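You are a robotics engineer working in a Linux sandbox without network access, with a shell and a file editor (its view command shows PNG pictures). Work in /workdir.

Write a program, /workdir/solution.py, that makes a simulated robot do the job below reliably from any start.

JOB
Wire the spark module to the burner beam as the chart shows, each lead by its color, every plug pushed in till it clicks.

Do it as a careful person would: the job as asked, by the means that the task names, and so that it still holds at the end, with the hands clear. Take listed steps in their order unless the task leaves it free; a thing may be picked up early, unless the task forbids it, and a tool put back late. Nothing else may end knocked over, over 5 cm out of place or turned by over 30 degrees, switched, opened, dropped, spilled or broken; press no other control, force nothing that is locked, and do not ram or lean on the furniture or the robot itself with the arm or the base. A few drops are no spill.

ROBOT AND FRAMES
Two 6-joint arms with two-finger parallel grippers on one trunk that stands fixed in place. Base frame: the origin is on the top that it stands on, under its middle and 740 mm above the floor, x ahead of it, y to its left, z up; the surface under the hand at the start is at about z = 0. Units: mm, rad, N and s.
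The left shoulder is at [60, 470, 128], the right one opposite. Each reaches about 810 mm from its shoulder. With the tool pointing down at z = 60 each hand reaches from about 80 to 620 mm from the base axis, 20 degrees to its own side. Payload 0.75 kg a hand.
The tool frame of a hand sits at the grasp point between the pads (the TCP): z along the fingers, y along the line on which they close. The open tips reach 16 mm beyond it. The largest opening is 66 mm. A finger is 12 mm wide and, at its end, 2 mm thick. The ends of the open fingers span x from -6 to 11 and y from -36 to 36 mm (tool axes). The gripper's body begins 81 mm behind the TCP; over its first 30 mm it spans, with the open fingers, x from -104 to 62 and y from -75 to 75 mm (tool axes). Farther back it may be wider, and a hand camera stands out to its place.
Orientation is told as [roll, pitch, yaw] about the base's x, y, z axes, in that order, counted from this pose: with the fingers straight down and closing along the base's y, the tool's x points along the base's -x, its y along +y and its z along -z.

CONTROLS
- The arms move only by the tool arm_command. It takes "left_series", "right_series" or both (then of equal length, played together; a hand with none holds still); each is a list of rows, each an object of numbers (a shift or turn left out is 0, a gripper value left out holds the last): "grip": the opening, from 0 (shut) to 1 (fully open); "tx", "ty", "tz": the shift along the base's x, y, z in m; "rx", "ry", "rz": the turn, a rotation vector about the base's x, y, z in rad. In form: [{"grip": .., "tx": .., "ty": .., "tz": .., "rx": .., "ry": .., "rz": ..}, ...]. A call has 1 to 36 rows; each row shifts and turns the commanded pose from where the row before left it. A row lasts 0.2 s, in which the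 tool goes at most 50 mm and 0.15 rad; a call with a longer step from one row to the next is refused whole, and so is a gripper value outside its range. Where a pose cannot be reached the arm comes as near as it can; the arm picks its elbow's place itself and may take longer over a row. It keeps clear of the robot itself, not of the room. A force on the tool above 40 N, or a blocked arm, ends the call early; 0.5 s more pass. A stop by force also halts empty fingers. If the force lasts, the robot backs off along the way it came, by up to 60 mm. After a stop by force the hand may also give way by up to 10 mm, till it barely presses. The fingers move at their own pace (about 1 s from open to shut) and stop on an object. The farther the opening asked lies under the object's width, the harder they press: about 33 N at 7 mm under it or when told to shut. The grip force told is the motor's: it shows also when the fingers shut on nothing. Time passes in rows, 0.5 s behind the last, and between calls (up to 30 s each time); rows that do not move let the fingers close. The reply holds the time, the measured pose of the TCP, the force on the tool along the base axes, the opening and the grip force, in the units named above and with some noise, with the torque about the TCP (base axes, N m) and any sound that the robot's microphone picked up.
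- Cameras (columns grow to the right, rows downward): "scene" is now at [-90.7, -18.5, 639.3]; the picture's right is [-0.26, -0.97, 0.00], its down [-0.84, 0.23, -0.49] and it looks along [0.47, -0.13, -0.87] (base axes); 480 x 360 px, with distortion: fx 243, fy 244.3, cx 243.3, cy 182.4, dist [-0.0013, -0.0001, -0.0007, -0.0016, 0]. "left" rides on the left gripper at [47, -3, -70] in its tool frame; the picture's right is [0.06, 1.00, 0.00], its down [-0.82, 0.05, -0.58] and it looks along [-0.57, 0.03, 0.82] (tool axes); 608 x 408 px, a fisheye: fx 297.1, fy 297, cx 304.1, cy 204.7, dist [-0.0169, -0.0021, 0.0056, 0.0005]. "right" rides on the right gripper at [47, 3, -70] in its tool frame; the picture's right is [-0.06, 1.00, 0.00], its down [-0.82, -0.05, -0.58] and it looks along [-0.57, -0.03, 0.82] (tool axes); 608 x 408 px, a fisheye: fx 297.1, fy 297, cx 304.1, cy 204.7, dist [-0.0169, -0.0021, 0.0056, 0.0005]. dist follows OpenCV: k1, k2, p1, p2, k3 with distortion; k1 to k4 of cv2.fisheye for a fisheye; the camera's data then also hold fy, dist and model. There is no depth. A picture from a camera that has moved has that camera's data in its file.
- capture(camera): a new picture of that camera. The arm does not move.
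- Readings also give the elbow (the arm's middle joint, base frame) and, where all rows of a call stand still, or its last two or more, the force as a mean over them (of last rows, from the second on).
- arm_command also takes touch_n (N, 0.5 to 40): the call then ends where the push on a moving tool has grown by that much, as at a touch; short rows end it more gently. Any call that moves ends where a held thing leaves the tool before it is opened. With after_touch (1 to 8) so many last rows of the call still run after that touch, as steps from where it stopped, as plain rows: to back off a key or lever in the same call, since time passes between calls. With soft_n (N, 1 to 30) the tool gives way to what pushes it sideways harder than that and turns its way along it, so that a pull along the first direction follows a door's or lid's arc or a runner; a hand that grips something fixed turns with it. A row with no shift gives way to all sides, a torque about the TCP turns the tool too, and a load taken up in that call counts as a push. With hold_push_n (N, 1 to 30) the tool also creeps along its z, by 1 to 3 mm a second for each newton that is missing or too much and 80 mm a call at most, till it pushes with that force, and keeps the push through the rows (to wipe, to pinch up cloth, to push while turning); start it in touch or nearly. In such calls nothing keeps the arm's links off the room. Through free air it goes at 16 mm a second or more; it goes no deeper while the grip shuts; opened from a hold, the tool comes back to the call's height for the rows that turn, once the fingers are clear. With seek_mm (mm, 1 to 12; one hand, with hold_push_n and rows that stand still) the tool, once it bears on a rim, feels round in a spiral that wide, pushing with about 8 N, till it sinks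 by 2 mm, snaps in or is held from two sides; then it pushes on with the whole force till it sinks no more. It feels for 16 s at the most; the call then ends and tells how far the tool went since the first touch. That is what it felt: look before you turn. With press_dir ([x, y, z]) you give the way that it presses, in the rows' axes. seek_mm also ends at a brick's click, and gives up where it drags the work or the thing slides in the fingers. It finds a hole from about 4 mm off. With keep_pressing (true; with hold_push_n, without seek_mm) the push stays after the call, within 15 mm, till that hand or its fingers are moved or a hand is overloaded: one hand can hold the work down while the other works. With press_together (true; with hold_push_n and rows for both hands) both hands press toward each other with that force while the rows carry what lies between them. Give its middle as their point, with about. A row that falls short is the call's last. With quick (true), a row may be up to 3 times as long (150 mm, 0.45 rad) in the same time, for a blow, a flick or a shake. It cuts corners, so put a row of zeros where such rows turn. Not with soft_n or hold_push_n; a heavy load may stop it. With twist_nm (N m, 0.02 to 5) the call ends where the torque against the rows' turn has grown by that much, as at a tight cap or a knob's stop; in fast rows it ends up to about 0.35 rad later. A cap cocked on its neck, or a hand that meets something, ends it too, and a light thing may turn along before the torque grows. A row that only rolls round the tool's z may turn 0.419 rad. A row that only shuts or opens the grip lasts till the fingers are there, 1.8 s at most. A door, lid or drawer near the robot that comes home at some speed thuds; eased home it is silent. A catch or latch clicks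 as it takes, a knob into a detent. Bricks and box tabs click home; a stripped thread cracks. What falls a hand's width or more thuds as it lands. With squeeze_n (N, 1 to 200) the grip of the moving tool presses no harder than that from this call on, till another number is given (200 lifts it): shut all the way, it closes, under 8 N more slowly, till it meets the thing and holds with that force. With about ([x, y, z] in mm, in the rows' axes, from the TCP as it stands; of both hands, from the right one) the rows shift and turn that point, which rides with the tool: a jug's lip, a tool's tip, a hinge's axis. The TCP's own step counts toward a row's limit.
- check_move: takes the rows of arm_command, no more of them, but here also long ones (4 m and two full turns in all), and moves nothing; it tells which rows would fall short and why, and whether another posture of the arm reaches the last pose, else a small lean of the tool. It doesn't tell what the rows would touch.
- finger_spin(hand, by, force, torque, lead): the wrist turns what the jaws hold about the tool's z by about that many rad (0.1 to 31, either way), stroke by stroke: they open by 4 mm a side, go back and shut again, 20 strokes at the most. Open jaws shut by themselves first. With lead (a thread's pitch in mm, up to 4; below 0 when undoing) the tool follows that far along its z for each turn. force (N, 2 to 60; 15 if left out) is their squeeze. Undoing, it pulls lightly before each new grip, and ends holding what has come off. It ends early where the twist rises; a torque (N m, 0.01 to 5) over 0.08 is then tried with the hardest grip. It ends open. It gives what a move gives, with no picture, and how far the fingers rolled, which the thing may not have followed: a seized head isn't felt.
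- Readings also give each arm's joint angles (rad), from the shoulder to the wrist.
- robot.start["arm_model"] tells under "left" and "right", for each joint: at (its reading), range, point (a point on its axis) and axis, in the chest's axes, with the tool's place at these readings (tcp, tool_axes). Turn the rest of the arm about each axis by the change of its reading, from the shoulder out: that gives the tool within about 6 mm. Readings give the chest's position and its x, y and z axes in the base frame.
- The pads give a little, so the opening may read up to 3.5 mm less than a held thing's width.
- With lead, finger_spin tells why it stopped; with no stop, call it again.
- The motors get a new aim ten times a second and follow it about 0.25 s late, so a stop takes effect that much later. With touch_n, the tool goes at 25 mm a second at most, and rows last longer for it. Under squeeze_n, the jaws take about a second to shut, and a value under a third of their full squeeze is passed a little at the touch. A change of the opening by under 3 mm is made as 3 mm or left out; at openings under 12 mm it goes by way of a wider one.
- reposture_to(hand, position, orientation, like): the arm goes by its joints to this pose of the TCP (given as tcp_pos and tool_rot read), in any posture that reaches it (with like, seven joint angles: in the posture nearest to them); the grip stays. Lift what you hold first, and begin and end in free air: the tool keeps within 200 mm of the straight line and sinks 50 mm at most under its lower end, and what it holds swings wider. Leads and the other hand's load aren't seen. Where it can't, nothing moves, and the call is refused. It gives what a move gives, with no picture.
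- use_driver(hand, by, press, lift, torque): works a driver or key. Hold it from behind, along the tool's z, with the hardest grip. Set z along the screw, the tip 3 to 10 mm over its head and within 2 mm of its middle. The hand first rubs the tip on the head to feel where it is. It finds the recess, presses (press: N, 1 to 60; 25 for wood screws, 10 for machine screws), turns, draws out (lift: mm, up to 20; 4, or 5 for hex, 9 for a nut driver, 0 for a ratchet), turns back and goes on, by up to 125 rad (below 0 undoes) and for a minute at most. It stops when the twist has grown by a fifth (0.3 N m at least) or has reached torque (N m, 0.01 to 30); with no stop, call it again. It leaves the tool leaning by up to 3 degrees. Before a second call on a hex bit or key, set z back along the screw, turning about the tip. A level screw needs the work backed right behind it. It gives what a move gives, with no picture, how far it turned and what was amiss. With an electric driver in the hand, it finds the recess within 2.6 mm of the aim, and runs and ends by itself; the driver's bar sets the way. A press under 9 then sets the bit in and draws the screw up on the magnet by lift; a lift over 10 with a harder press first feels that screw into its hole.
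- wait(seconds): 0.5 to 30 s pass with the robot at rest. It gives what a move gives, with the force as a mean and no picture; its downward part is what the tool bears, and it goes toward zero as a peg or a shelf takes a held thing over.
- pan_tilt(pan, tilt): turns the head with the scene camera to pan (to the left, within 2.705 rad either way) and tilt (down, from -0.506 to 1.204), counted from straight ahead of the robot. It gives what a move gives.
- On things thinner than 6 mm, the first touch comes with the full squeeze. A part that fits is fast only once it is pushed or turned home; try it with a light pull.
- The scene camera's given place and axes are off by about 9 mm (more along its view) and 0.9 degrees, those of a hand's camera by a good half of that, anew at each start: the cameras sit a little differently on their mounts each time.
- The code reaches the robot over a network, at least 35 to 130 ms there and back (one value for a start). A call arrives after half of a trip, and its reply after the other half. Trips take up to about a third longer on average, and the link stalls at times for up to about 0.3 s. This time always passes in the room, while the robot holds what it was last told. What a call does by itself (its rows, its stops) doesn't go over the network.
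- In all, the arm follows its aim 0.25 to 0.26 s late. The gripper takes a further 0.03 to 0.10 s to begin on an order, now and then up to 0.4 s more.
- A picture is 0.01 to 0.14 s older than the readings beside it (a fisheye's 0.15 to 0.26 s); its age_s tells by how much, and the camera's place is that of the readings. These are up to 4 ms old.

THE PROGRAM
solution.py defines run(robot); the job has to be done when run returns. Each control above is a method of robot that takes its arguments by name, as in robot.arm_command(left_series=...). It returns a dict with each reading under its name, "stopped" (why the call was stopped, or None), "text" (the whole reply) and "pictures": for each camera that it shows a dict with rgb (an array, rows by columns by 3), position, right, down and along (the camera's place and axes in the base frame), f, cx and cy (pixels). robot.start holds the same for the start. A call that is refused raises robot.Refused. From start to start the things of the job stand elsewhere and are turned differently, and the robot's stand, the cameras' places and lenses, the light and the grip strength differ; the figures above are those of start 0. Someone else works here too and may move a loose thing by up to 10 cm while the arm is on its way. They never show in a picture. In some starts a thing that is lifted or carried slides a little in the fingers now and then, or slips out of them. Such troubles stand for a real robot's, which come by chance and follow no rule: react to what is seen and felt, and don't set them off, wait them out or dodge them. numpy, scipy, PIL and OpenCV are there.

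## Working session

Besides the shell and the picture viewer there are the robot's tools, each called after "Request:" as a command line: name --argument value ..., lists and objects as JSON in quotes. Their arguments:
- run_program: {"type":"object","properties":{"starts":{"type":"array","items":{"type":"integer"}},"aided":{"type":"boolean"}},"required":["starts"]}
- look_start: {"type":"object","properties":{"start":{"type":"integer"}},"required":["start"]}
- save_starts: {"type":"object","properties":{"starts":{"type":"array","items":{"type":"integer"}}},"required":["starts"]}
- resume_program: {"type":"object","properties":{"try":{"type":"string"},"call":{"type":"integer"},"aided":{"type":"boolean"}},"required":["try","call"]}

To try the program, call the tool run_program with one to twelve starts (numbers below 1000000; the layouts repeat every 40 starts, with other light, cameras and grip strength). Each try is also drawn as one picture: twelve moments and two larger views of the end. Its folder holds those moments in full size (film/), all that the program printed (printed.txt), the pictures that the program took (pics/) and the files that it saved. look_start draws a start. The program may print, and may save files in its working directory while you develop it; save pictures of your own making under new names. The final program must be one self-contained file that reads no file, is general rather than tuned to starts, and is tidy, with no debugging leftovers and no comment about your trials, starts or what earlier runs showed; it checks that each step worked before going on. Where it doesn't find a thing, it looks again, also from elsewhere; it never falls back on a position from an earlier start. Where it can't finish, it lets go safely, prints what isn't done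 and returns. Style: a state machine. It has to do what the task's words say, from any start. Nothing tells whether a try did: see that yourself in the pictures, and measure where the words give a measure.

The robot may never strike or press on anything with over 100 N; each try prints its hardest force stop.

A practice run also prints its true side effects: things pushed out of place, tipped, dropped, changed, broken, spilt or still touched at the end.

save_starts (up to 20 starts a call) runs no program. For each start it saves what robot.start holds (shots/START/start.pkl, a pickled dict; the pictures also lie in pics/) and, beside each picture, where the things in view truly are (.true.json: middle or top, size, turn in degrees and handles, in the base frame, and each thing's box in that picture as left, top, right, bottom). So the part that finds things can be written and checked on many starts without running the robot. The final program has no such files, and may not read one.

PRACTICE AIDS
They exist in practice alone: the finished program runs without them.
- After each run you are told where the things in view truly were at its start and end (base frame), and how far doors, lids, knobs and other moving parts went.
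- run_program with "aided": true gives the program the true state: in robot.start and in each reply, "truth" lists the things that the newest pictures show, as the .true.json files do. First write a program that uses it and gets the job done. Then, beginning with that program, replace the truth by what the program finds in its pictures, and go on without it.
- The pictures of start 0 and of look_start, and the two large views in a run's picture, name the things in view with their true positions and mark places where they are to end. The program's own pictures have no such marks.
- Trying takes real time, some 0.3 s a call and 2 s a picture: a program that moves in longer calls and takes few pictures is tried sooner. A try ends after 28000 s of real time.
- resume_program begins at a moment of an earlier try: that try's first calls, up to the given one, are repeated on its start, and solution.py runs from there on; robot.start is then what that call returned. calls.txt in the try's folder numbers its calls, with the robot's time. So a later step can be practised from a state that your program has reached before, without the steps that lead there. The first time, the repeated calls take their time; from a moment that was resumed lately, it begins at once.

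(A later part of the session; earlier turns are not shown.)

View /workdir/v/a.png

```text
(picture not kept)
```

```bash
cd /workdir; sed -n 790,882p solution.py; sed -n 1220,1382p solution.py
```

```text
        return plug
    return fit_plug(view, colour, expected, plug, HELD_DOUBT)[0]


def plug_patch(view, pose, margin):
    """The pixels that a plug covers with its pin and the start of its cable, widened by margin mm."""
    def rim(along, radius):
        angles = np.linspace(0, 2 * np.pi, 16)
        return np.c_[np.full(16, along), (radius + margin) * np.cos(angles), (radius + margin) * np.sin(angles)]

    patch = np.zeros(view.grey.shape, np.uint8)
    for rims in ([rim(BARREL_HALF + margin, BARREL_RADIUS), rim(-BARREL_HALF - margin, BARREL_RADIUS),
                  rim(BOOT_END - 15, CABLE_RADIUS)], [rim(BARREL_HALF, PIN_RADIUS), rim(PIN_TIP[0], PIN_RADIUS)]):
        hull = cv2.convexHull(np.int32(np.round(view.project(carry(pose, np.vstack(rims))))))
        cv2.fillConvexPoly(patch, hull, 1)
    return patch > 0


def share_of(view, mask, pose, lengthwise, sideways, heights):
    """The share of a box in the pose's frame, given by its ranges, whose picture lies in the mask."""
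    points = np.stack(np.meshgrid(np.linspace(*lengthwise, 13), np.linspace(*sideways, 13), heights), -1)
    return hits(mask, view.project(carry(pose, points))).mean()


def trace_cable(view, colour, plug):
    """Frames along a plug's cable, 5 mm apart, each with x toward the plug; hidden parts are bridged."""
    place, yaw = carry(plug, BOOT_END * AHEAD), yaw_of(plug)
    bends, foreign = np.linspace(-0.4, 0.4, 17), view.colours.foreign(colour)
    course, seen, doubt = [], 0, 0.0
    while len(course) < MIDDLE_STEP + 13 and doubt < 7:
        place[2] = max(place[2] - 0.5, CABLE_RADIUS)
        probes = place - np.array([heading(yaw + bend) for bend in bends])[:, None] * np.arange(3, 16, 3)[:, None]
        strength = np.minimum(sample(view.colours.field[colour], view.project(probes)), 2).mean(1)
        yaw += bends[(ndimage.gaussian_filter1d(strength, 1.5, mode='nearest') - 0.1 * np.abs(bends)).argmax()]
        place = place - 5 * heading(yaw)
        course.append(frame(place, turn(UP * yaw)))
        pixels = view.project(carry(course[-1], [0 * LEFT, 3 * LEFT, -3 * LEFT]))
        doubt += 0.3 if hits(foreign, pixels).any() else 1
        if view.sees(pixels)[0] and hits(view.colours.mask[colour], pixels)[0]:
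            seen, doubt = len(course), 0.0
    return course[:seen]


def without_specks(mask):
    """A colour's mask without the small patches where two other colours blend into it."""
    labels = ndimage.label(ndimage.binary_opening(mask, np.ones((2, 2))), np.ones((3, 3)))[0]
    return (labels > 0) & (np.bincount(labels.ravel())[labels] > 50)


def lying_across(view, colour, plug, course):
    """The colours of the leads that lie on top of a plug or of the course of its cable."""
    places = np.array([carry(plug, BARREL_HALF * AHEAD), plug[:3, 3], carry(plug, BOOT_END * AHEAD)]
                      + [spot[:3, 3] for spot in course])
    pixels = view.project(np.linspace(places[:-1], places[1:], 10, endpoint=False))
    hidden = view.sees(pixels) & ~hits(view.colours.mask[colour], pixels)
    return {other for other in COLOURS if (hidden & hits(without_specks(view.colours.mask[other]), pixels)).sum() > 3}


def pin_fouled(view, colour, plug):
    """Whether another cable passes over a plug's pin, or close by it."""
    return share_of(view, view.colours.foreign(colour), plug, (8, 34), (-6, 6), [0, 6, 12]) > 0.04


def pinched_alone(view, colour):
    """Whether the cable between the fingertips shows this colour and no other; a white one shows no hue."""
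    tool = view.pose @ inv(view.mount)
    shares = {hue: share_of(view, view.colours.mask[hue], tool, (8, 20), (-2.5, 2.5), [13]) for hue in HUES}
    return shares.pop(colour, 1) > 0.1 and max(shares.values()) < 0.25


def cables_beside(view, colour, spot, widths, aside=0.0):
    """How much of other cables, or of this one's other half, lies within each width of a spot, summed up."""
    points = np.mgrid[-14:14.1:2, -26:26.1:1, 0:1].reshape(3, -1).T
    pixels, across = view.project(carry(spot, points)), points[:, 1]
    taken = hits(view.colours.foreign(colour), pixels) | (hits(view.colours.mask[colour], pixels) & (abs(across) > 7))
    return sum(taken[abs(across - aside) <= width].mean() for width in widths)


def refit_cable(view, colour, spot):
    """The frame on the cable that this view shows closest to the spot; None if there is none."""
    pixels = np.argwhere(view.colours.mask[colour] & (view.open > 0))[:, ::-1]
    points = carry(inv(spot), view.on_level(pixels, spot[2, 3]))[:, :2]
    points = points[(np.abs(points) < [13, 17]).all(1)]
    nearest = min(points, key=np.linalg.norm, default=(0, 0))
    along, across = points[np.abs(points[:, 1] - nearest[1]) < 5 + 0.4 * np.abs(points[:, 0] - nearest[0])].T
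    if len(along) < 60 or np.ptp(along) < 6:
        return None
    slope, offset = np.polyfit(along, across, 1)
    return spot @ frame(offset * LEFT, turn(UP * np.clip(slope, -0.4, 0.4)))


# ---------------------------------------------------------------- the chart

class Job:
    """The state machine: each state is a method that does its step, checks it and names the next state."""

    def __init__(self, robot):
        self.robot = robot
        self.arms = [Arm(robot, side) for side in SIDES]
        self.grips = [Grip(arm, pitch, flipped) for arm in self.arms for pitch, flipped in STANCES]
        self.arm = None
        self.chart = {}
        self.seated, self.clicked, self.unchecked, self.inspected = set(), set(), [], False
        self.sightings = {colour: [] for colour in COLOURS}
        self.under, self.missed = {}, []
        self.attempts = Counter()
        self.colour = self.errand = self.haul = self.plug = None
        self.held = self.first_hold = self.reference = None
        self.fouled = False
        self.probe = self.tries = self.setbacks = 0

    def run(self):
        state = State.FIND_BEAM
        while state:
            self.attempts[state] += 1
            try:
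                state = getattr(self, state.name.lower())()
            except (Trouble, ValueError, self.robot.Refused) as trouble:
                print(f'{state.name}: {trouble}')
                state = State.RECOVER

    # ------------------------------------------------------------ shared steps

    def park(self, arm):
        arm.fly(arm.station(310, 390, 230))

    def use(self, arm):
        """Make this the working arm; the other one gets out of its way."""
        if self.arm not in (None, arm):
            self.park(self.arm)
        self.arm = arm

    def look_from(self, poses):
        """A view from the easiest of the hand poses, the earlier ones and the working arm preferred."""
        options = [(arm.effort([pose]) + 0.15 * rank + 0.35 * (arm is not self.arm), arm, pose)
                   for rank, pose in enumerate(poses) for arm in self.arms]
        cost, arm, pose = min(options, key=lambda option: option[0])
        if cost == np.inf:
            return None
        self.use(arm)
        arm.fly(pose, opening=FULL_OPENING)
        return arm.look(self.seated)

    def overlook(self, spot, height=180.0):
        """A view from above that shows the table round the spot between the fingers."""
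        def pose(pitch, roll):
            back = (height + 70) * np.tan(pitch + 0.3) - 47 * np.cos(pitch) - 70 * np.sin(pitch)
            axes = hand_axes(pitch=pitch, roll=roll)
            return frame([min(spot[0] - back, -65), spot[1] - height * np.sin(roll), height * np.cos(roll)], axes)

        return self.look_from([pose(pitch, roll) for pitch in (0, -0.3) for roll in (0, 0.3, -0.3)])

    def open_sockets(self, colour):
        return [socket for socket in self.chart[colour] if socket not in self.seated]

    def sockets_from_left(self):
        return sorted(self.chart[self.colour], key=lambda socket: -socket.place[1])

    def holding(self):
        return self.held is not None and HELD_WIDTHS[0] < self.arm.opening < HELD_WIDTHS[1]

    def pinching(self):
        return PINCHED_WIDTHS[0] < self.arm.opening < PINCHED_WIDTHS[1]

    def efforts(self, plug, grips, stretch=EASY_STRETCH):
        """For each grip that can hold a plug in this pose, how awkward that is."""
        costs = {}
        for grip in grips:
            pose = plug @ grip_pose(grip)
            cost = grip.arm.effort([pose, shifted(pose, [-25, 0, 50])], self.seated, stretch)
            if cost < np.inf:
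                costs[grip] = cost ** 2 + abs(grip.pitch - 0.5) + 0.5 * grip.flipped
        return costs

    # ------------------------------------------------------------ getting to know the place

    def find_beam(self):
        """Find the module roughly with the head's camera, turning the head if it is not in view."""
        place = None if self.attempts[State.RECOVER] else find_button(View(self.robot.start['pictures']['scene']))
        for pan, tilt in ((0.0, 1.0), (0.4, 0.9), (-0.4, 0.9), (0.0, 0.6)):
            if place is None:
                for arm in self.arms:
                    self.park(arm)
                self.robot.pan_tilt(pan=pan, tilt=tilt)
                place = find_button(View(self.robot.capture(camera='scene')['pictures']['scene']))
        if place is None:
            print('The spark module is nowhere to be seen.')
            return State.FINISH
        for arm in self.arms:
            arm.locator = Locator(arm.chain, place - BUTTON)
            self.park(arm)
        return State.CALIBRATE

    def calibrate(self):
        """Each hand learns how its camera sits and where the sockets are, and takes note of the plugs."""
        seen = {colour: [] for colour in COLOURS}
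        for arm in self.arms:
            self.use(arm)
            self.find_mount(arm)
            good = 0
            for x, y, z, pitch in ((-170, 130, 190, 0.3), (-120, 200, 115, 0.45), (-130, 110, 115, 0.2),
                                   (-260, 130, 180, 0.0), (-220, 300, 180, 0.0), (-130, 300, 180, 0.0)):
                pose = frame([x, y * arm.sign, z], hand_axes(pitch=pitch))
                if arm.effort([pose]) < np.inf:
                    arm.fly(pose, opening=FULL_OPENING)
                    view = arm.look()
                    good += len(view.marks) >= 5
                    for colour in COLOURS if good and z > 150 else ():
                        seen[colour] = pooled(seen[colour], find_plugs(view, colour))
            if not good:
                raise Trouble(f'the {arm.side} camera does not make out the sockets')
        self.sightings = {colour: [pose for quality, pose in seen[colour][:2] if quality > 0.65] for colour in COLOURS}
        return State.READ_CHART

    def find_mount(self, arm):
        fits = []
        for x, out in ((230, 250), (230, 150), (280, 450)):
            arm.fly(arm.station(x, out, 120, -0.1), opening=FULL_OPENING)
            views, widths = [], []
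            for opening in (FULL_OPENING, 28.0):
                arm.grip(opening)
                views.append(arm.picture())
                widths.append(arm.opening)
            fits.append(fit_mount(arm.side, views, widths))
            if fits[-1][1] > 0.75:
                break
        arm.locator.mount = max(fits, key=lambda fit: fit[1])[0]

    def read_chart(self):
        for x, z, pitch in ((-210, 165, 0.5), (-240, 185, 0.5), (-190, 210, 0.55), (-270, 160, 0.6), (-230, 230, 0.4)):
            view = self.look_from([frame([x, y, z], hand_axes(np.arctan2(-y, CHART_MIDDLE[0] - x), pitch))
                                   for y in (0, 50, -50)])
            self.chart = view and read_chart(view) or {}
            if self.chart:
                return State.CHOOSE
        raise Trouble('the chart cannot be read')

    # ------------------------------------------------------------ choosing what to move

    def choose(self):
        """Leads that lie on top come first; of these, those in the middle whose loops will cover least."""
        def rank(colour):
            places = np.array([socket.place for socket in self.chart[colour]])
            span = np.ptp(places[:, 1])
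            bend = places.mean(0) - (U_LENGTH + 30 - 0.4 * span) * AHEAD
            room = min((np.linalg.norm(self.middle(loose) - bend) for loose in waiting
                        if loose != colour and len(self.sightings[loose]) == 2), default=np.inf)
            aside = abs(np.mean([plug[1, 3] for plug in self.sightings[colour]] or [500]))
            return (self.attempts[colour] // 8, self.buried(colour), colour != self.colour,
                    aside - span + 5 * max(120 - room, 0))

        self.setbacks = 0
        if self.unchecked:
            return State.CHECK
        waiting = [colour for colour in self.chart
                   if self.open_sockets(colour) and self.attempts[colour] < ERRANDS_PER_LEAD]
```

```bash
cd /workdir; sed -n 566,790p solution.py; cat dev/debug.py; cat dev/ed.py; ls dev
```

```text
        return {}


# ---------------------------------------------------------------- leads and plugs

def lying(place, yaw):
    return frame([place[0], place[1], BARREL_RADIUS], turn(UP * yaw))


def yaw_of(pose):
    return np.arctan2(pose[1, 0], pose[0, 0])


def front_of_beam(points, margin=0.0):
    """Which points lie on the robot's side of the module and the beam."""
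    x, y = points[..., 0], np.abs(points[..., 1])
    limit = np.where(y < MODULE_HALF_WIDTH + margin, 0, np.where(y < BEAM_HALF_WIDTH + 25, MODULE_DEPTH, 150))
    return x < limit - margin


def ring_patches(view, colour):
    """The pixels where a ring round a beam socket could be mistaken for a plug of this colour."""
    patches = np.zeros(view.grey.shape, np.uint8)
    angles = np.arange(0, 6.2, 0.3)[:, None]
    circle = (RING_RADIUS + 2) * (np.cos(angles) * LEFT + np.sin(angles) * UP)
    for socket in SOCKETS:
        alike = colour == 'white' or (colour, socket.label) == ('yellow', 'GND')
        if alike and socket.part == 'beam' and (socket.place - view.eye) @ view.pose[:3, 2] > 20:
            cv2.fillPoly(patches, [np.int32(np.round(view.project(socket.place + circle)))], 1)
    return patches > 0


class Colours:
    """For each lead's colour, how strongly each pixel of a view shows it."""

    def __init__(self, view):
        self.ground = view.on_level(np.stack(np.indices(view.grey.shape)[::-1], -1), 0.0)
        self.table = ((view.open > 0) & front_of_beam(self.ground)
                      & (np.abs(self.ground[..., :2] - [-200, 0]) < [350, 650]).all(-1))
        rgb = cv2.GaussianBlur(view.rgb, (0, 0), 0.6)
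        bare = self.table & (rgb.min(2) > 0.72 * rgb.max(2)) & (view.grey > 45)
        cast = np.median(rgb[bare], 0) if bare.sum() > 500 else np.full(3, 110, np.float32)
        level = cast.mean()
        hue, saturation, value = np.moveaxis(cv2.cvtColor(rgb * level / cast, cv2.COLOR_RGB2HSV), 2, 0)
        chroma, pale = saturation * value, (1 - saturation) * value
        small = np.where(bare, pale, level)[::4, ::4].astype(np.uint8)
        around = cv2.resize(cv2.medianBlur(small, 25), hue.shape[::-1]).astype(np.float32)
        self.field = {'white': pale / (0.6 * around + 1)}
        self.mask = {'white': (pale > 1.22 * around) & (saturation < 0.25)}
        for colour, middle in HUES.items():
            off = np.abs((hue - middle + 180) % 360 - 180)
            self.field[colour] = chroma / level * np.clip((1.6 - off / (14 if middle < 90 else 30)) / 0.6, 0, 1)
            half = 0.4 * cv2.dilate(self.field[colour], np.ones((5, 5)))
            self.mask[colour] = (self.field[colour] > np.maximum(half, 0.25)) & (saturation > 0.33)
        self.vague = {colour: ring_patches(view, colour) for colour in COLOURS}
        for colour in COLOURS:
            self.mask[colour] &= ~self.vague[colour]
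        self.in_shade = dict(self.mask, white=(pale > 0.65 * around) & (saturation < 0.25))
        self.any = np.any(list(self.mask.values()), 0) & self.table

    def foreign(self, colour):
        return np.any([mask for other, mask in self.mask.items() if other != colour], 0) & ~self.mask[colour]


def plug_outline(pose, eye, sided=None):
    """Points on a plug's silhouette, the outline's direction there, and points inside behind them."""
    local = carry(inv(pose), eye)
    near = unit(local * [0, 1, 1])
    side = np.cross(AHEAD, near)
    sided = local[0] if sided is None else sided
    graze = np.arccos(min(BARREL_RADIUS / (local @ near), 1))
    rows = []
    for end, shares in ((1, np.linspace(-0.75, 0.75, 11)), (-1, np.array([-0.88, -0.75, -0.62, 0.62, 0.75, 0.88]))):
        angles = np.pi - shares * (np.pi - graze) if end * sided > BARREL_HALF else shares * graze
        rows += [(end * BARREL_HALF, BARREL_RADIUS, angle, 0) for angle in angles]
    for angle in (-graze, graze):
        rows += [(along, BARREL_RADIUS, angle, 1) for along in np.linspace(-11.5, 11.5, 8)]
    for angle in (-np.pi / 2, np.pi / 2):
        rows += [(along, radius, angle, 1) for along, radius in ((-21, 3.1), (-28, 2), (-32, 2), (-36, 2))]
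    along, radius, angle, lengthwise = np.array(rows).T[:, :, None]
    spoke = np.cos(angle) * near + np.sin(angle) * side
    directions = np.where(lengthwise, AHEAD, np.cross(AHEAD, spoke))
    cores = np.where(lengthwise, along, 0.5 * along) * AHEAD
    return carry(pose, along * AHEAD + radius * spoke), directions @ pose[:3, :3].T, carry(pose, cores)


# The parts of a plug's outline, and the doubts about its expected x, y, z, yaw and tilt.
FRONT, BARREL, TAIL = slice(0, 11), slice(0, 33), slice(33, 41)
LYING_DOUBT = (4, 4, 2.5, 0.15, 0.08)
HELD_DOUBT = (1.5, 0.5, 0.4, 0.01, 0.018)
TILTED_DOUBT = (1.5, 0.5, 0.4, 0.02, 0.06)
SEATED_DOUBT = (6, 0.6, 0.4, 0.02, 0.02)


def plug_contour(view, pose):
    """The silhouette's pixel places, its outward normals, and which points no finger hides."""
    points, directions, cores = plug_outline(pose, view.eye)
    pixels, normals = outward(view, points, directions)
    normals *= np.sign(((pixels - view.project(cores)) * normals).sum(1))[:, None]
    in_tool = carry(view.mount @ inv(view.pose), points)
    if np.linalg.norm(in_tool[0]) > 40:
        return pixels, normals, view.sees(pixels)
    sight = np.linspace(in_tool, 0.5 * (in_tool + view.mount[:3, 3]), 25)
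    return pixels, normals, ~in_finger(sight, view.opening, 0.8).any(0)


def best_shift(view, colour, poses, reach):
    """Of the poses, each shifted by up to reach along and across, the one whose outline fits best."""
    field, vague = view.colours.field[colour], view.colours.vague[colour]
    shifts = np.mgrid[-reach[0]:reach[0] + 0.1:1.5, -reach[1]:reach[1] + 0.1:1.5, 0:1].reshape(3, -1).T
    options = []
    for pose in poses:
        pixels, normals, _ = plug_contour(view, pose)
        pixels = pixels + (view.project(carry(pose, shifts)) - view.project(pose[:3, 3]))[:, None]
        gap = max(1.5, 1.3 / view.grain(pose[:3, 3])) * normals
        falls = np.clip(sample(field, pixels - gap) - sample(field, pixels + gap), -0.2, 0.7)
        scores = np.where(hits(vague, pixels), 0.15, falls).mean(1)
        options.append((scores.max(), pose @ frame(shifts[scores.argmax()])))
    return max(options, key=lambda option: option[0])[1]


def fit_plug(view, colour, expected, start, spread):
    """Fit a plug's pose to the edges of its colour; spread holds the doubts about the expected pose.

    Returns the pose and, for each outline point, whether it is in view and whether an edge bears it out.
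    """
    def posed(state):
        return expected @ frame(state[:3], turn(UP * state[3]) @ turn(LEFT * state[4]))

    step = inv(expected) @ start
    inset = -0.12 if colour == 'white' else -0.35
    state = np.r_[step[:3, 3], yaw_of(step), -step[2, 0], 0]
    grain = view.grain(start[:3, 3])
    foreign, vague = view.colours.foreign(colour), view.colours.vague[colour]
    for reach in (2.0, 1.2, 0.8):
        sided = carry(inv(posed(state)), view.eye)[0]
        pixels, normals, shown = plug_contour(view, posed(state))
        edges, falls = find_edges(view.colours.field[colour], pixels, normals, max(1.5, round(reach / grain)))
        shown &= ~(hits(foreign, pixels - max(1.5, 0.8 / grain) * normals) | hits(vague, pixels) | hits(vague, edges))
        weights = shown * np.clip(falls / 0.15 - 0.3, 0, 1) / 0.3
        weights[TAIL] *= min(0.3 * grain, 1)

        def misses(state):
            outline = view.project(plug_outline(posed(state), view.eye, sided)[0])
            return ((outline - edges) * normals).sum(1) + inset + state[5]

        state = estimate(np.zeros(6), np.diag([*spread, 0.08]) ** 2, lambda s: misses(s) * weights, state, 3)[0]
    return posed(state), shown, shown & (np.abs(misses(state)) < max(0.9, 0.6 / grain)) & (falls > 0.07)


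def agreement(view, colour, fit, least):
    """How well a fit's outline and inside agree with the picture, if at least so many points should show."""
    pose, shown, borne = fit
    middle = view.project(pose[:3, 3])
    inside = middle + (plug_contour(view, pose)[0][BARREL] - middle) * np.array([0.3, 0.7])[:, None, None]
    clear = ~hits(view.colours.foreign(colour) | view.colours.vague[colour], inside)
    masks = view.colours.in_shade if distance(pose, view.pose) < 160 else view.colours.mask
    filling = hits(masks[colour], inside)[clear].sum() / max(clear.sum(), 0.5 * clear.size)
    return borne[BARREL].sum() / max(shown[BARREL].sum(), least) * min(filling / 0.9, 1)


def find_plugs(view, colour):
    """The plugs of one colour that lie on the table in this view, as (quality, pose), the best first."""
    colours = view.colours
    mask = cv2.morphologyEx((colours.mask[colour] & colours.table).astype(np.uint8), cv2.MORPH_CLOSE, np.ones((2, 2)))
    crossed = cv2.dilate(colours.foreign(colour).astype(np.uint8), np.ones((3, 3)))
    mask |= cv2.morphologyEx(mask, cv2.MORPH_CLOSE, np.ones((9, 9))) & crossed
    grain = view.grain(colours.ground)
    thickness = cv2.distanceTransform(mask, cv2.DIST_L2, 5) * grain * (grain < 1.9)
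    for plug in view.seated:
        thickness[plug_patch(view, plug, 1.5)] = 0
    plugs = []
    for _ in range(10):
        pixel = np.unravel_index(thickness.argmax(), thickness.shape)
        if thickness[pixel] < 3.6:
            break
        place = view.on_level(pixel[::-1], BARREL_RADIUS)
        start = best_shift(view, colour, [lying(place, yaw) for yaw in np.radians(np.arange(0, 360, 10))], (12, 3))
        pose, _, borne = fit = fit_plug(view, colour, start, start, (4, 4, 2.5, 0.2, 0.08))
        quality = agreement(view, colour, fit, 26)
        thickness[np.linalg.norm(colours.ground - colours.ground[pixel], axis=-1) < 7] = 0
        if quality > 0.4 and borne[FRONT].mean() > 0.15:
            plugs.append((quality + 0.2 * borne[TAIL].mean(), pose))
            cv2.fillConvexPoly(thickness, cv2.convexHull(np.int32(plug_contour(view, pose)[0][BARREL])), 0)
    plugs = best_first(plugs)
    return [plug for rank, plug in enumerate(plugs) if all(distance(plug[1], other) > 11 for _, other in plugs[:rank])]


def best_first(plugs):
    return sorted(plugs, key=lambda plug: -plug[0])


def pooled(old, new):
    """The plugs of two views together; of a plug that both show, the better sighting is kept."""
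    kept = []
    for plug in new:
        twin = min(old, key=lambda other: distance(other[1], plug[1]), default=None)
        if twin and distance(twin[1], plug[1]) < 22:
            old = [other for other in old if other is not twin]
            plug = best_first([plug, twin])[0]
        kept.append(plug)
    return best_first(old + kept)


def refit_plug(view, colour, expected, spread, reach, rises=(0,)):
    """Find a plug again close to where it is expected; None if the picture does not bear it out."""
    fit = fit_plug(view, colour, expected, expected, spread)
    quality = agreement(view, colour, fit, 9)
    if quality < 0.85:
        for rise in rises:
            start = best_shift(view, colour, [expected @ frame(axes=turn(LEFT * rise))], reach)
            other = fit_plug(view, colour, expected, start, spread)
            if agreement(view, colour, other, 9) > quality + 0.05:
                fit, quality = other, agreement(view, colour, other, 9)
    return fit[0] if quality > 0.5 else None


def refit_held(view, colour, expected):
    """Find a plug in the fingers again; it is taken to have slid or tilted only if its outline demands that."""
    plug, shown, borne = fit_plug(view, colour, expected, expected, HELD_DOUBT)
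    if borne[BARREL].sum() > 0.92 * max(shown[BARREL].sum(), 12):
        return plug
    plug = refit_plug(view, colour, expected, TILTED_DOUBT, (9, 0), (0, -0.2, 0.2))
    if plug is None or abs(plug[:3, 0] @ expected[:3, 2]) > 0.11:
        return plug


# ================================================================ development wrapper
import pickle as _pk, time as _tm, traceback as _tb
np.set_printoptions(precision=1, suppress=True, linewidth=220)
_LOG = []; _SNAP = {}; _G = {'n': 0, 'pic': 0, 'truth': None, 'job': None, 't0': _tm.time(), 'sim': 0}
_OUT = open('trace.txt', 'w')
def _p(*a):
    print(*a, file=_OUT, flush=True)
class _Robot:
    def __init__(s, r): s.r = r; s.start = r.start; s.Refused = r.Refused
    def __getattr__(s, k):
        f = getattr(s.r, k)
        def g(**kw):
            rep = f(**kw); _G['n'] += 1; _G['rep'] = rep
            _G['sim'] = rep.get('time_s', _G['sim'])
            if rep.get('pictures'):
                _G['pic'] += 1; _G['truth'] = rep.get('truth')
                _G['raw'] = {c: {a: b for a, b in p.items() if a != 'rgb'} for c, p in rep['pictures'].items()}
            if rep.get('heard'): _p('     HEARD', rep['heard'])
            if rep.get('stopped'): _p('     STOPPED', rep['stopped'])
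            return rep
        return g
def _pose(T): return f"{T[:3,3]} y{np.degrees(yaw_of(T)):.1f} r{np.degrees(np.arcsin(T[2,0])):.1f}"
def _truth(colour):
    return ' '.join(f"T{t['centre']} y{t['yaw']+90:.0f} r{t['tilt']-90:.0f}" for t in (_G['truth'] or []) if t['name'] == colour + ' plug')
def _wrap(owner, name, after):
    f = getattr(owner, name) if not isinstance(owner, dict) else owner[name]
    def g(*a, **k):
        r = f(*a, **k); after(r, *a, **k); return r
    if isinstance(owner, dict): owner[name] = g
    else: setattr(owner, name, g)
def _moved(r, arm, *goals, **k):
    s, w = difference(goals[-1], arm.pose)
    _p(f"   #{_G['n']} {arm.side[0]} mv {goals[-1][:3,3]} err {s} rot {np.degrees(w)} F {arm.force} w {arm.opening} {k.get('push') or ''} st {arm.strain(arm.angles):.2f}")
_MOV = []
_move0 = Arm.move
def _move(arm, *goals, **k):
    d = dict(side=arm.side, start=arm.angles, way0=arm.lag.way.copy(), aim0=arm.aim, path=arm.route(goals, k.get('pace', 42.0)), k=k, state=_G.get('state'), work=arm.locator.parts()[1], w=arm.opening)
    _move0(arm, *goals, **k)
    d.update(n=_G['n'], end=arm.angles, way=arm.lag.way.copy(), aim=arm.aim, force=arm.force, torque=_G['rep'][arm.side + '_wrist_torque']); _MOV.append(d); _moved(None, arm, *goals, **k)
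Arm.move = _move
_wrap(Arm, 'grip', lambda r, arm, o: _p(f"   #{_G['n']} grip {o} -> {arm.opening}"))
_look0 = Arm.look
def _look(arm, seated=(), held=None):
    b = arm.pose; t = _tm.process_time(); pre = (arm.locator.state.copy(), arm.locator.cover.copy()); v = _look0(arm, seated, held)
    _p(f"   #{_G['n']} pic{_G['pic']} {arm.side[0]} marks {len(v.marks)} jump {difference(b, arm.pose)[0]} cpu {_tm.process_time()-t:.1f}")
    _LOG.append(dict(n=_G['n'], pic=_G['pic'], side=arm.side, raw=_G['raw'][arm.side], pose=v.pose, mount=v.mount, opening=v.opening, marks=v.marks, seated=[tuple(s) for s in seated],
                     held=held, truth=_G['truth'], angles=arm.angles, pre=pre, work=arm.locator.parts()[1], fits=[], state=_G.get('state'), colour=_G['job'].colour))
    return v
Arm.look = _look
def _refit(r, view, colour, expected, *a):
    _LOG[-1]['fits'].append((colour, expected, r, a))
    _p('     refit', colour, 'NONE' if r is None else _pose(r) + f" d {(inv(expected) @ r)[:3,3]}", _truth(colour))
_wrap(globals(), 'refit_plug', _refit)
_wrap(globals(), 'refit_held', lambda r, v, c, e: _LOG[-1]['fits'].append((c, e, r, 'held')))
def _found(r, view, colour):
    for q, T in r: _LOG[-1]['fits'].append((colour, None, T, q))
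    if _G.get('state') != 'calibrate': _p('     found', colour, [f"{q:.2f} " + _pose(T) for q, T in r], _truth(colour))
_wrap(globals(), 'find_plugs', _found)
_wrap(globals(), 'fit_mount', lambda r, *a: _p('     mount', r[0][:3, 3], '%.2f' % r[1]))
_wrap(globals(), 'read_chart', lambda r, v: _p('     chart', r and {c: (a.label, b.label) for c, (a, b) in r.items()}))
_wrap(Job, 'check_hold', lambda r, j: _p('     pin', j.pin_offset() if j.errand.socket else '', 'held', j.held[:3, 3], 'vs first', *[x * k for x, k in zip(difference(j.first_hold, j.held), (1, 57.3))]))
_wrap(Job, 'protrusion', lambda r, j, s, c: _p('     gap', c, s[:2], '%.1f' % r))
_wrap(globals(), 'lying_across', lambda r, v, c, p, course: (_p('     across', c, r, 'steps', len(course)), _LOG[-1].setdefault('courses', []).append(course)))
_wrap(globals(), 'refit_cable', lambda r, v, c, s: _p('     cable', c, 'NONE' if r is None else _pose(r) + f" d {(inv(s) @ r)[:3,3]}"))
def _state(name):
    f = getattr(Job, name)
    def g(job):
        _G['state'] = name
        _p(f"{name.upper()} {job.colour} #{_G['n']} sim {_G['sim']:.0f} real {_tm.time()-_G['t0']:.0f}")
        if name in ('choose', 'uncover', 'inspect'):
            _SNAP[_G['n'], name] = _pk.dumps(dict(n=_G['n'], arms=[{k: v for k, v in vars(a).items() if k not in ('robot', 'locator', 'chain', 'lag')} | {'lagv': {k: v for k, v in vars(a.lag).items() if k != 'chain'}} | {'loc': {k: v for k, v in vars(a.locator).items() if k != 'chain'}} for a in job.arms],
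                          arm=job.arm.side, chart={c: [tuple(s) for s in p] for c, p in job.chart.items()}, seated=[tuple(s) for s in job.seated], sightings=job.sightings, under=job.under, colour=job.colour, plug=job.plug, state=name))
        try: r = f(job)
        except Trouble as e: _p('  TROUBLE', e); raise
        if name == 'plan' and r == State.REACH:
            e = job.errand; _p('   errand', e.grip.arm.side, e.grip.pitch, e.grip.flipped, _pose(e.plug), '->', e.socket and e.socket[:2], _pose(e.target), 'roll %.2f' % e.target[2, 1])
        if name == 'survey' and r == State.SHIFT:
            h = job.haul; g = h.pinch.grip; _p('   errand haul', job.colour, g.arm.side, g.pitch, g.flipped, h.pinch.step, _pose(h.pinch.spot), '->', _pose(h.target))
        if name == 'calibrate':
            for c, s in job.sightings.items(): _p('   ', c, [_pose(T) for T in s])
            for a in job.arms: _p('   ', a.side, np.degrees(a.locator.state[:6]), a.locator.state[6:9], np.degrees(a.locator.state[9]))
        return r
    setattr(Job, name, g)
for _s in State: _state(_s.name.lower())
_LIMIT = None
def run(robot):
    job = _G['job'] = Job(_Robot(robot))
    try: job.run()
    except Exception: _tb.print_exc(); _p(_tb.format_exc())
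    finally:
        _pk.dump(_LOG, open('log.pkl', 'wb')); _pk.dump(_SNAP, open('snaps.pkl', 'wb')); _pk.dump((_MOV, {k: v for k, v in robot.start.items() if k != 'pictures'}), open('moves.pkl', 'wb'))
        print('calls', _G['n'], 'pics', _G['pic'], 'sim', _G['sim'], 'real %.0f' % (_tm.time() - _G['t0']), ' '.join(f"{getattr(k, 'name', getattr(k, 'label', k))}:{v}" for k, v in job.attempts.items() if type(k) is not tuple and getattr(k, 'name', '') in ('', 'SHIFT', 'UNCOVER', 'RECOVER', 'RESEAT', 'LAY_DOWN', 'PUSH')))
def edit(path, *pairs):
    path='/workdir/src/'+[f for f in __import__('os').listdir('/workdir/src') if f.startswith(path)][0]
    s=open(path).read()
    for a,b in pairs:
        assert s.count(a)==1,(path,a,s.count(a))
        s=s.replace(a,b)
    open(path,'w').write(s)
def between(path,a,b,new):
    path='/workdir/src/'+[f for f in __import__('os').listdir('/workdir/src') if f.startswith(path)][0]
    s=open(path).read();i=s.index(a);j=s.index(b,i);open(path,'w').write(s[:i]+new+s[j:])
a1.py
a2.py
a3.py
a4.py
a5.py
a6.py
arm.py
arm2.py
ba.pkl
ba.py
ba2.pkl
ba2.py
ba3.py
base.py
brief.sh
build.sh
c1.py
c2.py
c3.py
cam.py
debug.py
dg.py
e1.py
e2.py
e3.py
e4.py
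e5.py
e6.py
e7.py
e8.py
ed.py
ends.py
fin.py
fing.py
g1.py
glyph.py
h1.py
h2.py
h3.py
h4.py
h5.py
h6.py
h7.py
ih.py
ih2.py
kin.py
last.py
lib.py
lib023.py
loc.pkl
m1.py
m2.py
m3.py
m4.py
m5.py
mont.py
obs.pkl
off.py
ortho.pkl
pf.pkl
pf.py
pu.py
r1.py
replay.py
resume.py
rt.py
see.py
seq.py
show.py
solution_016.py
solution_027.py
solution_029.py
src_016
src_022
src_023
src_025
t1.py
t2.py
t3.py
t4.py
t5.py
t5b.py
t6.py
t7.py
t8.py
t9.py
top.py
ver.py
w1.py
weak.py
x1.py
x2.py
x3.py
```

```bash
cd /workdir/dev; cat off.py replay.py resume.py see.py mont.py; ls ../runs | sed 's/_start.*//' | uniq -c | tr '\n' ' '; for d in ../runs/02[2-8]*; do tail -1 $d/printed.txt | grep -o "UNCOVER:[0-9]*" | sed "s|^|$(basename $d) |"; done | tr '\n' ' '
```

```text
"""offline restore of a job from a snapshot"""
from lib import *
import pickle as pk
from see import folder
class R:
    class Refused(Exception): pass
def restore(run,n=None,name='choose'):
    f=folder(run);st=pk.load(open(f+'/moves.pkl','rb'))[1];SS=pk.load(open(f+'/snaps.pkl','rb'))
    S=pk.loads(SS[(n,name) if n else sorted(SS)[0]]);r=R();r.start=dict(st,pictures={});job=Job(r)
    for a,d in zip(job.arms,S['arms']):
        vars(a.lag).update(d.pop('lagv'));vars(a.locator).update(d.pop('loc'));vars(a).update(d)
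    job.arm=job.arms[S['arm']=='right'];job.chart={c:tuple(Socket(*s) for s in p) for c,p in S['chart'].items()}
    job.seated={Socket(*s) for s in S['seated']};job.clicked=set(job.seated);job.sightings,job.colour,job.plug=S['sightings'],S['colour'],S['plug'];return job
"""replay.py RUN a-b: redo the logged fits with the present library"""
from see import *
L=load(sys.argv[1]);ks=[]
for p in sys.argv[2].split(','): ks+=list(range(int(p.split('-')[0]),int(p.split('-')[-1])+1))
def ps(T): return 'NONE' if T is None else f"{T[:3,3]} y{np.degrees(yaw_of(T)):.1f} r{np.degrees(np.arcsin(T[2,0])):.1f}"
ims=[]
for k in ks:
    if k not in L: continue
    d=L[k];v=view(d);F=[];show=len(sys.argv)>3
    tr=' '.join(f"T{t['centre']} y{t['yaw']+90:.0f} r{t['tilt']-90:.0f}" for t in (d['truth'] or []) if t['name']==f"{d['colour']} plug")
    for c,e,r,a in d['fits']:
        if e is None: continue
        n=refit_plug(v,c,e,*a);F.append((c,e,n,a))
        if show or (n is None) or (r is None) or distance(n,r)>0.7 or np.abs(n[:3,0]-r[:3,0]).max()>.04: print(k,d['state'],c,'old',ps(r),'new',ps(n),tr);show=True
    if d['state'] in('locate',) or any(e is None for c,e,r,a in d['fits']) and d['colour']:
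        f=find_plugs(v,d['colour']);old=[(a,r) for c,e,r,a in d['fits'] if e is None];F+=[(d['colour'],None,T,q) for q,T in f]
        if show or len(f)!=len(old) or any(abs(q-o[0])>.15 for (q,T),o in zip(f,old)): print(k,d['state'],'old',[f'{q:.2f} '+ps(T) for q,T in old],'new',[f'{q:.2f} '+ps(T) for q,T in f],tr);show=True
    if show: ims.append((k,draw(d,0.87,F,v)[:226]))
if ims: mont([i for k,i in ims[:18]],3,'../v/a.png',lab=[k for k,i in ims])


# ================================================================ resume from a snapshot
def _restore(robot, folder, n, name='choose'):
    st = _pk.load(open(folder + '/moves.pkl', 'rb'))[1]
    S = _pk.loads(_pk.load(open(folder + '/snaps.pkl', 'rb'))[n, name])
    r = _Robot(robot); r.start = dict(st, pictures={}); _G['n'] = n
    job = _G['job'] = Job(r)
    for a, d in zip(job.arms, S['arms']):
        vars(a.lag).update(d.pop('lagv')); vars(a.locator).update(d.pop('loc')); vars(a).update(d)
    job.arm = job.arms[S['arm'] == 'right']
    job.chart = {c: tuple(Socket(*s) for s in p) for c, p in S['chart'].items()}
    job.seated = {Socket(*s) for s in S['seated']}; job.clicked = set(job.seated)
    job.sightings, job.colour, job.plug = S['sightings'], S['colour'], S['plug']
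    return job
def _finish():
    _pk.dump(_LOG, open('log.pkl', 'wb')); _pk.dump(_SNAP, open('snaps.pkl', 'wb'))
"""see.py RUN pics(comma or a-b) [cols] [scale] [crop]: the pictures of a run with the fits drawn in"""
from lib import *
import sys,pickle,glob
from mont import mont
np.set_printoptions(precision=1,suppress=True,linewidth=200)
def folder(run):
    a=str(run).split('_');return sorted(glob.glob(f'/workdir/runs/{int(a[0]):03d}_'+(f'start{a[1]}' if len(a)>1 else '*')))[0]
def load(run):
    r=folder(run);L={d['pic']:d for d in pickle.load(open(r+'/log.pkl','rb'))}
    files=sorted((f for f in glob.glob(r+'/pics/*.png') if '/000_' not in f),key=lambda f:int(f.split('/')[-1].split('_')[0]))
    if min(L)==1: files=files[len(files)-max(L):]
    for k,d in L.items(): d['file']=files[k-1] if k<=len(files) else None
    return L
def view(d):
    v=View(dict(d['raw'],rgb=cv2.imread(d['file'])[...,::-1]));v.pose,v.mount,v.opening,v.marks=d['pose'],d['mount'],d['opening'],d['marks']
    hide_fingers(v,v.opening+3.2*(d['held'] is not None));v.seated=[home(Socket(*s)) for s in d['seated']];return v
def draw(d,sc=1,fits=None,v=None):
    v=v or view(d);im=cv2.resize(v.rgb[...,::-1].astype(np.uint8),None,fx=sc,fy=sc,interpolation=cv2.INTER_CUBIC)
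    def P(p): return tuple(np.round((np.asarray(p)+.5)*sc-.5).astype(int))
    for p in v.marks.values(): cv2.circle(im,P(p),2,(0,255,0),-1)
    for c,e,r,a in (d['fits'] if fits is None else fits):
        T=r if r is not None else e;px,_,sh=plug_contour(v,T)
        for p,s in zip(px,sh): cv2.circle(im,P(p),1,((255,255,0) if r is not None else (255,0,255)) if s else (90,90,90),-1)
    for course in d.get('courses',[]):
        for T in course: cv2.circle(im,P(v.project(T[:3,3])),1,(255,0,255),-1)
    return im
if __name__=='__main__':
    L=load(sys.argv[1]);ks=[]
    for p in sys.argv[2].split(','): ks+=list(range(int(p.split('-')[0]),int(p.split('-')[-1])+1))
    ks=[k for k in ks if k in L]
    cols=int(sys.argv[3]) if len(sys.argv)>3 else 3;sc=float(sys.argv[4]) if len(sys.argv)>4 else 0.85
    crop=[int(int(x)*sc) for x in sys.argv[5].split(',')] if len(sys.argv)>5 else None
    mont([draw(L[k],sc) for k in ks],cols,'/workdir/v/a.png',crop=crop,lab=[f"{k} {L[k]['state']}" for k in ks])
import sys,cv2,numpy as np
def mont(files,cols,out,scale=1,crop=None,lab=None):
    ims=[]
    for i,f in enumerate(files):
        im=cv2.imread(f) if isinstance(f,str) else f.copy()
        if crop: im=im[crop[1]:crop[3],crop[0]:crop[2]]
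        if scale!=1: im=cv2.resize(im,None,fx=scale,fy=scale,interpolation=cv2.INTER_CUBIC if scale>1 else cv2.INTER_AREA)
        im=im.copy()
        if lab: cv2.putText(im,str(lab[i]),(3,14),0,0.5,(0,255,255),1)
        ims.append(im)
    h=max(i.shape[0] for i in ims);w=max(i.shape[1] for i in ims)
    rows=(len(ims)+cols-1)//cols
    M=np.zeros((rows*h,cols*w,3),np.uint8)
    for i,im in enumerate(ims):
        M[i//cols*h:i//cols*h+im.shape[0],i%cols*w:i%cols*w+im.shape[1]]=im
    cv2.imwrite(out,M)
      1 002       1 004       1 005       1 006       1 007       1 008       1 009       1 010       1 011       1 012       3 013       4 014       2 015      12 016       1 017       1 018      12 019       2 020      12 021      12 022      12 023      10 024      12 025      10 026      12 027       8 028      12 029 022_start122 UNCOVER:1 022_start163 UNCOVER:1 022_start204 UNCOVER:2 022_start327 UNCOVER:1 022_start40 UNCOVER:1 022_start450 UNCOVER:4 022_start491 UNCOVER:3 022_start81 UNCOVER:1 023_start133 UNCOVER:2 023_start296 UNCOVER:1 023_start460 UNCOVER:1 023_start501 UNCOVER:1 023_start543 UNCOVER:7 023_start585 UNCOVER:1 023_start667 UNCOVER:16 024_start122 UNCOVER:1 024_start204 UNCOVER:2 024_start460 UNCOVER:1 024_start541 UNCOVER:1 024_start543 UNCOVER:1 024_start667 UNCOVER:2 024_start707 UNCOVER:1 025_start1013 UNCOVER:2 025_start1054 UNCOVER:1 025_start1096 UNCOVER:3 025_start1137 UNCOVER:4 025_start761 UNCOVER:1 025_start930 UNCOVER:1 026_start1222 UNCOVER:2 026_start1266 UNCOVER:3 026_start1301 UNCOVER:1 026_start761 UNCOVER:2 026_start887 UNCOVER:1 028_start1013 UNCOVER:1 028_start1301 UNCOVER:1 028_start33 UNCOVER:1 028_start34 UNCOVER:1 
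```

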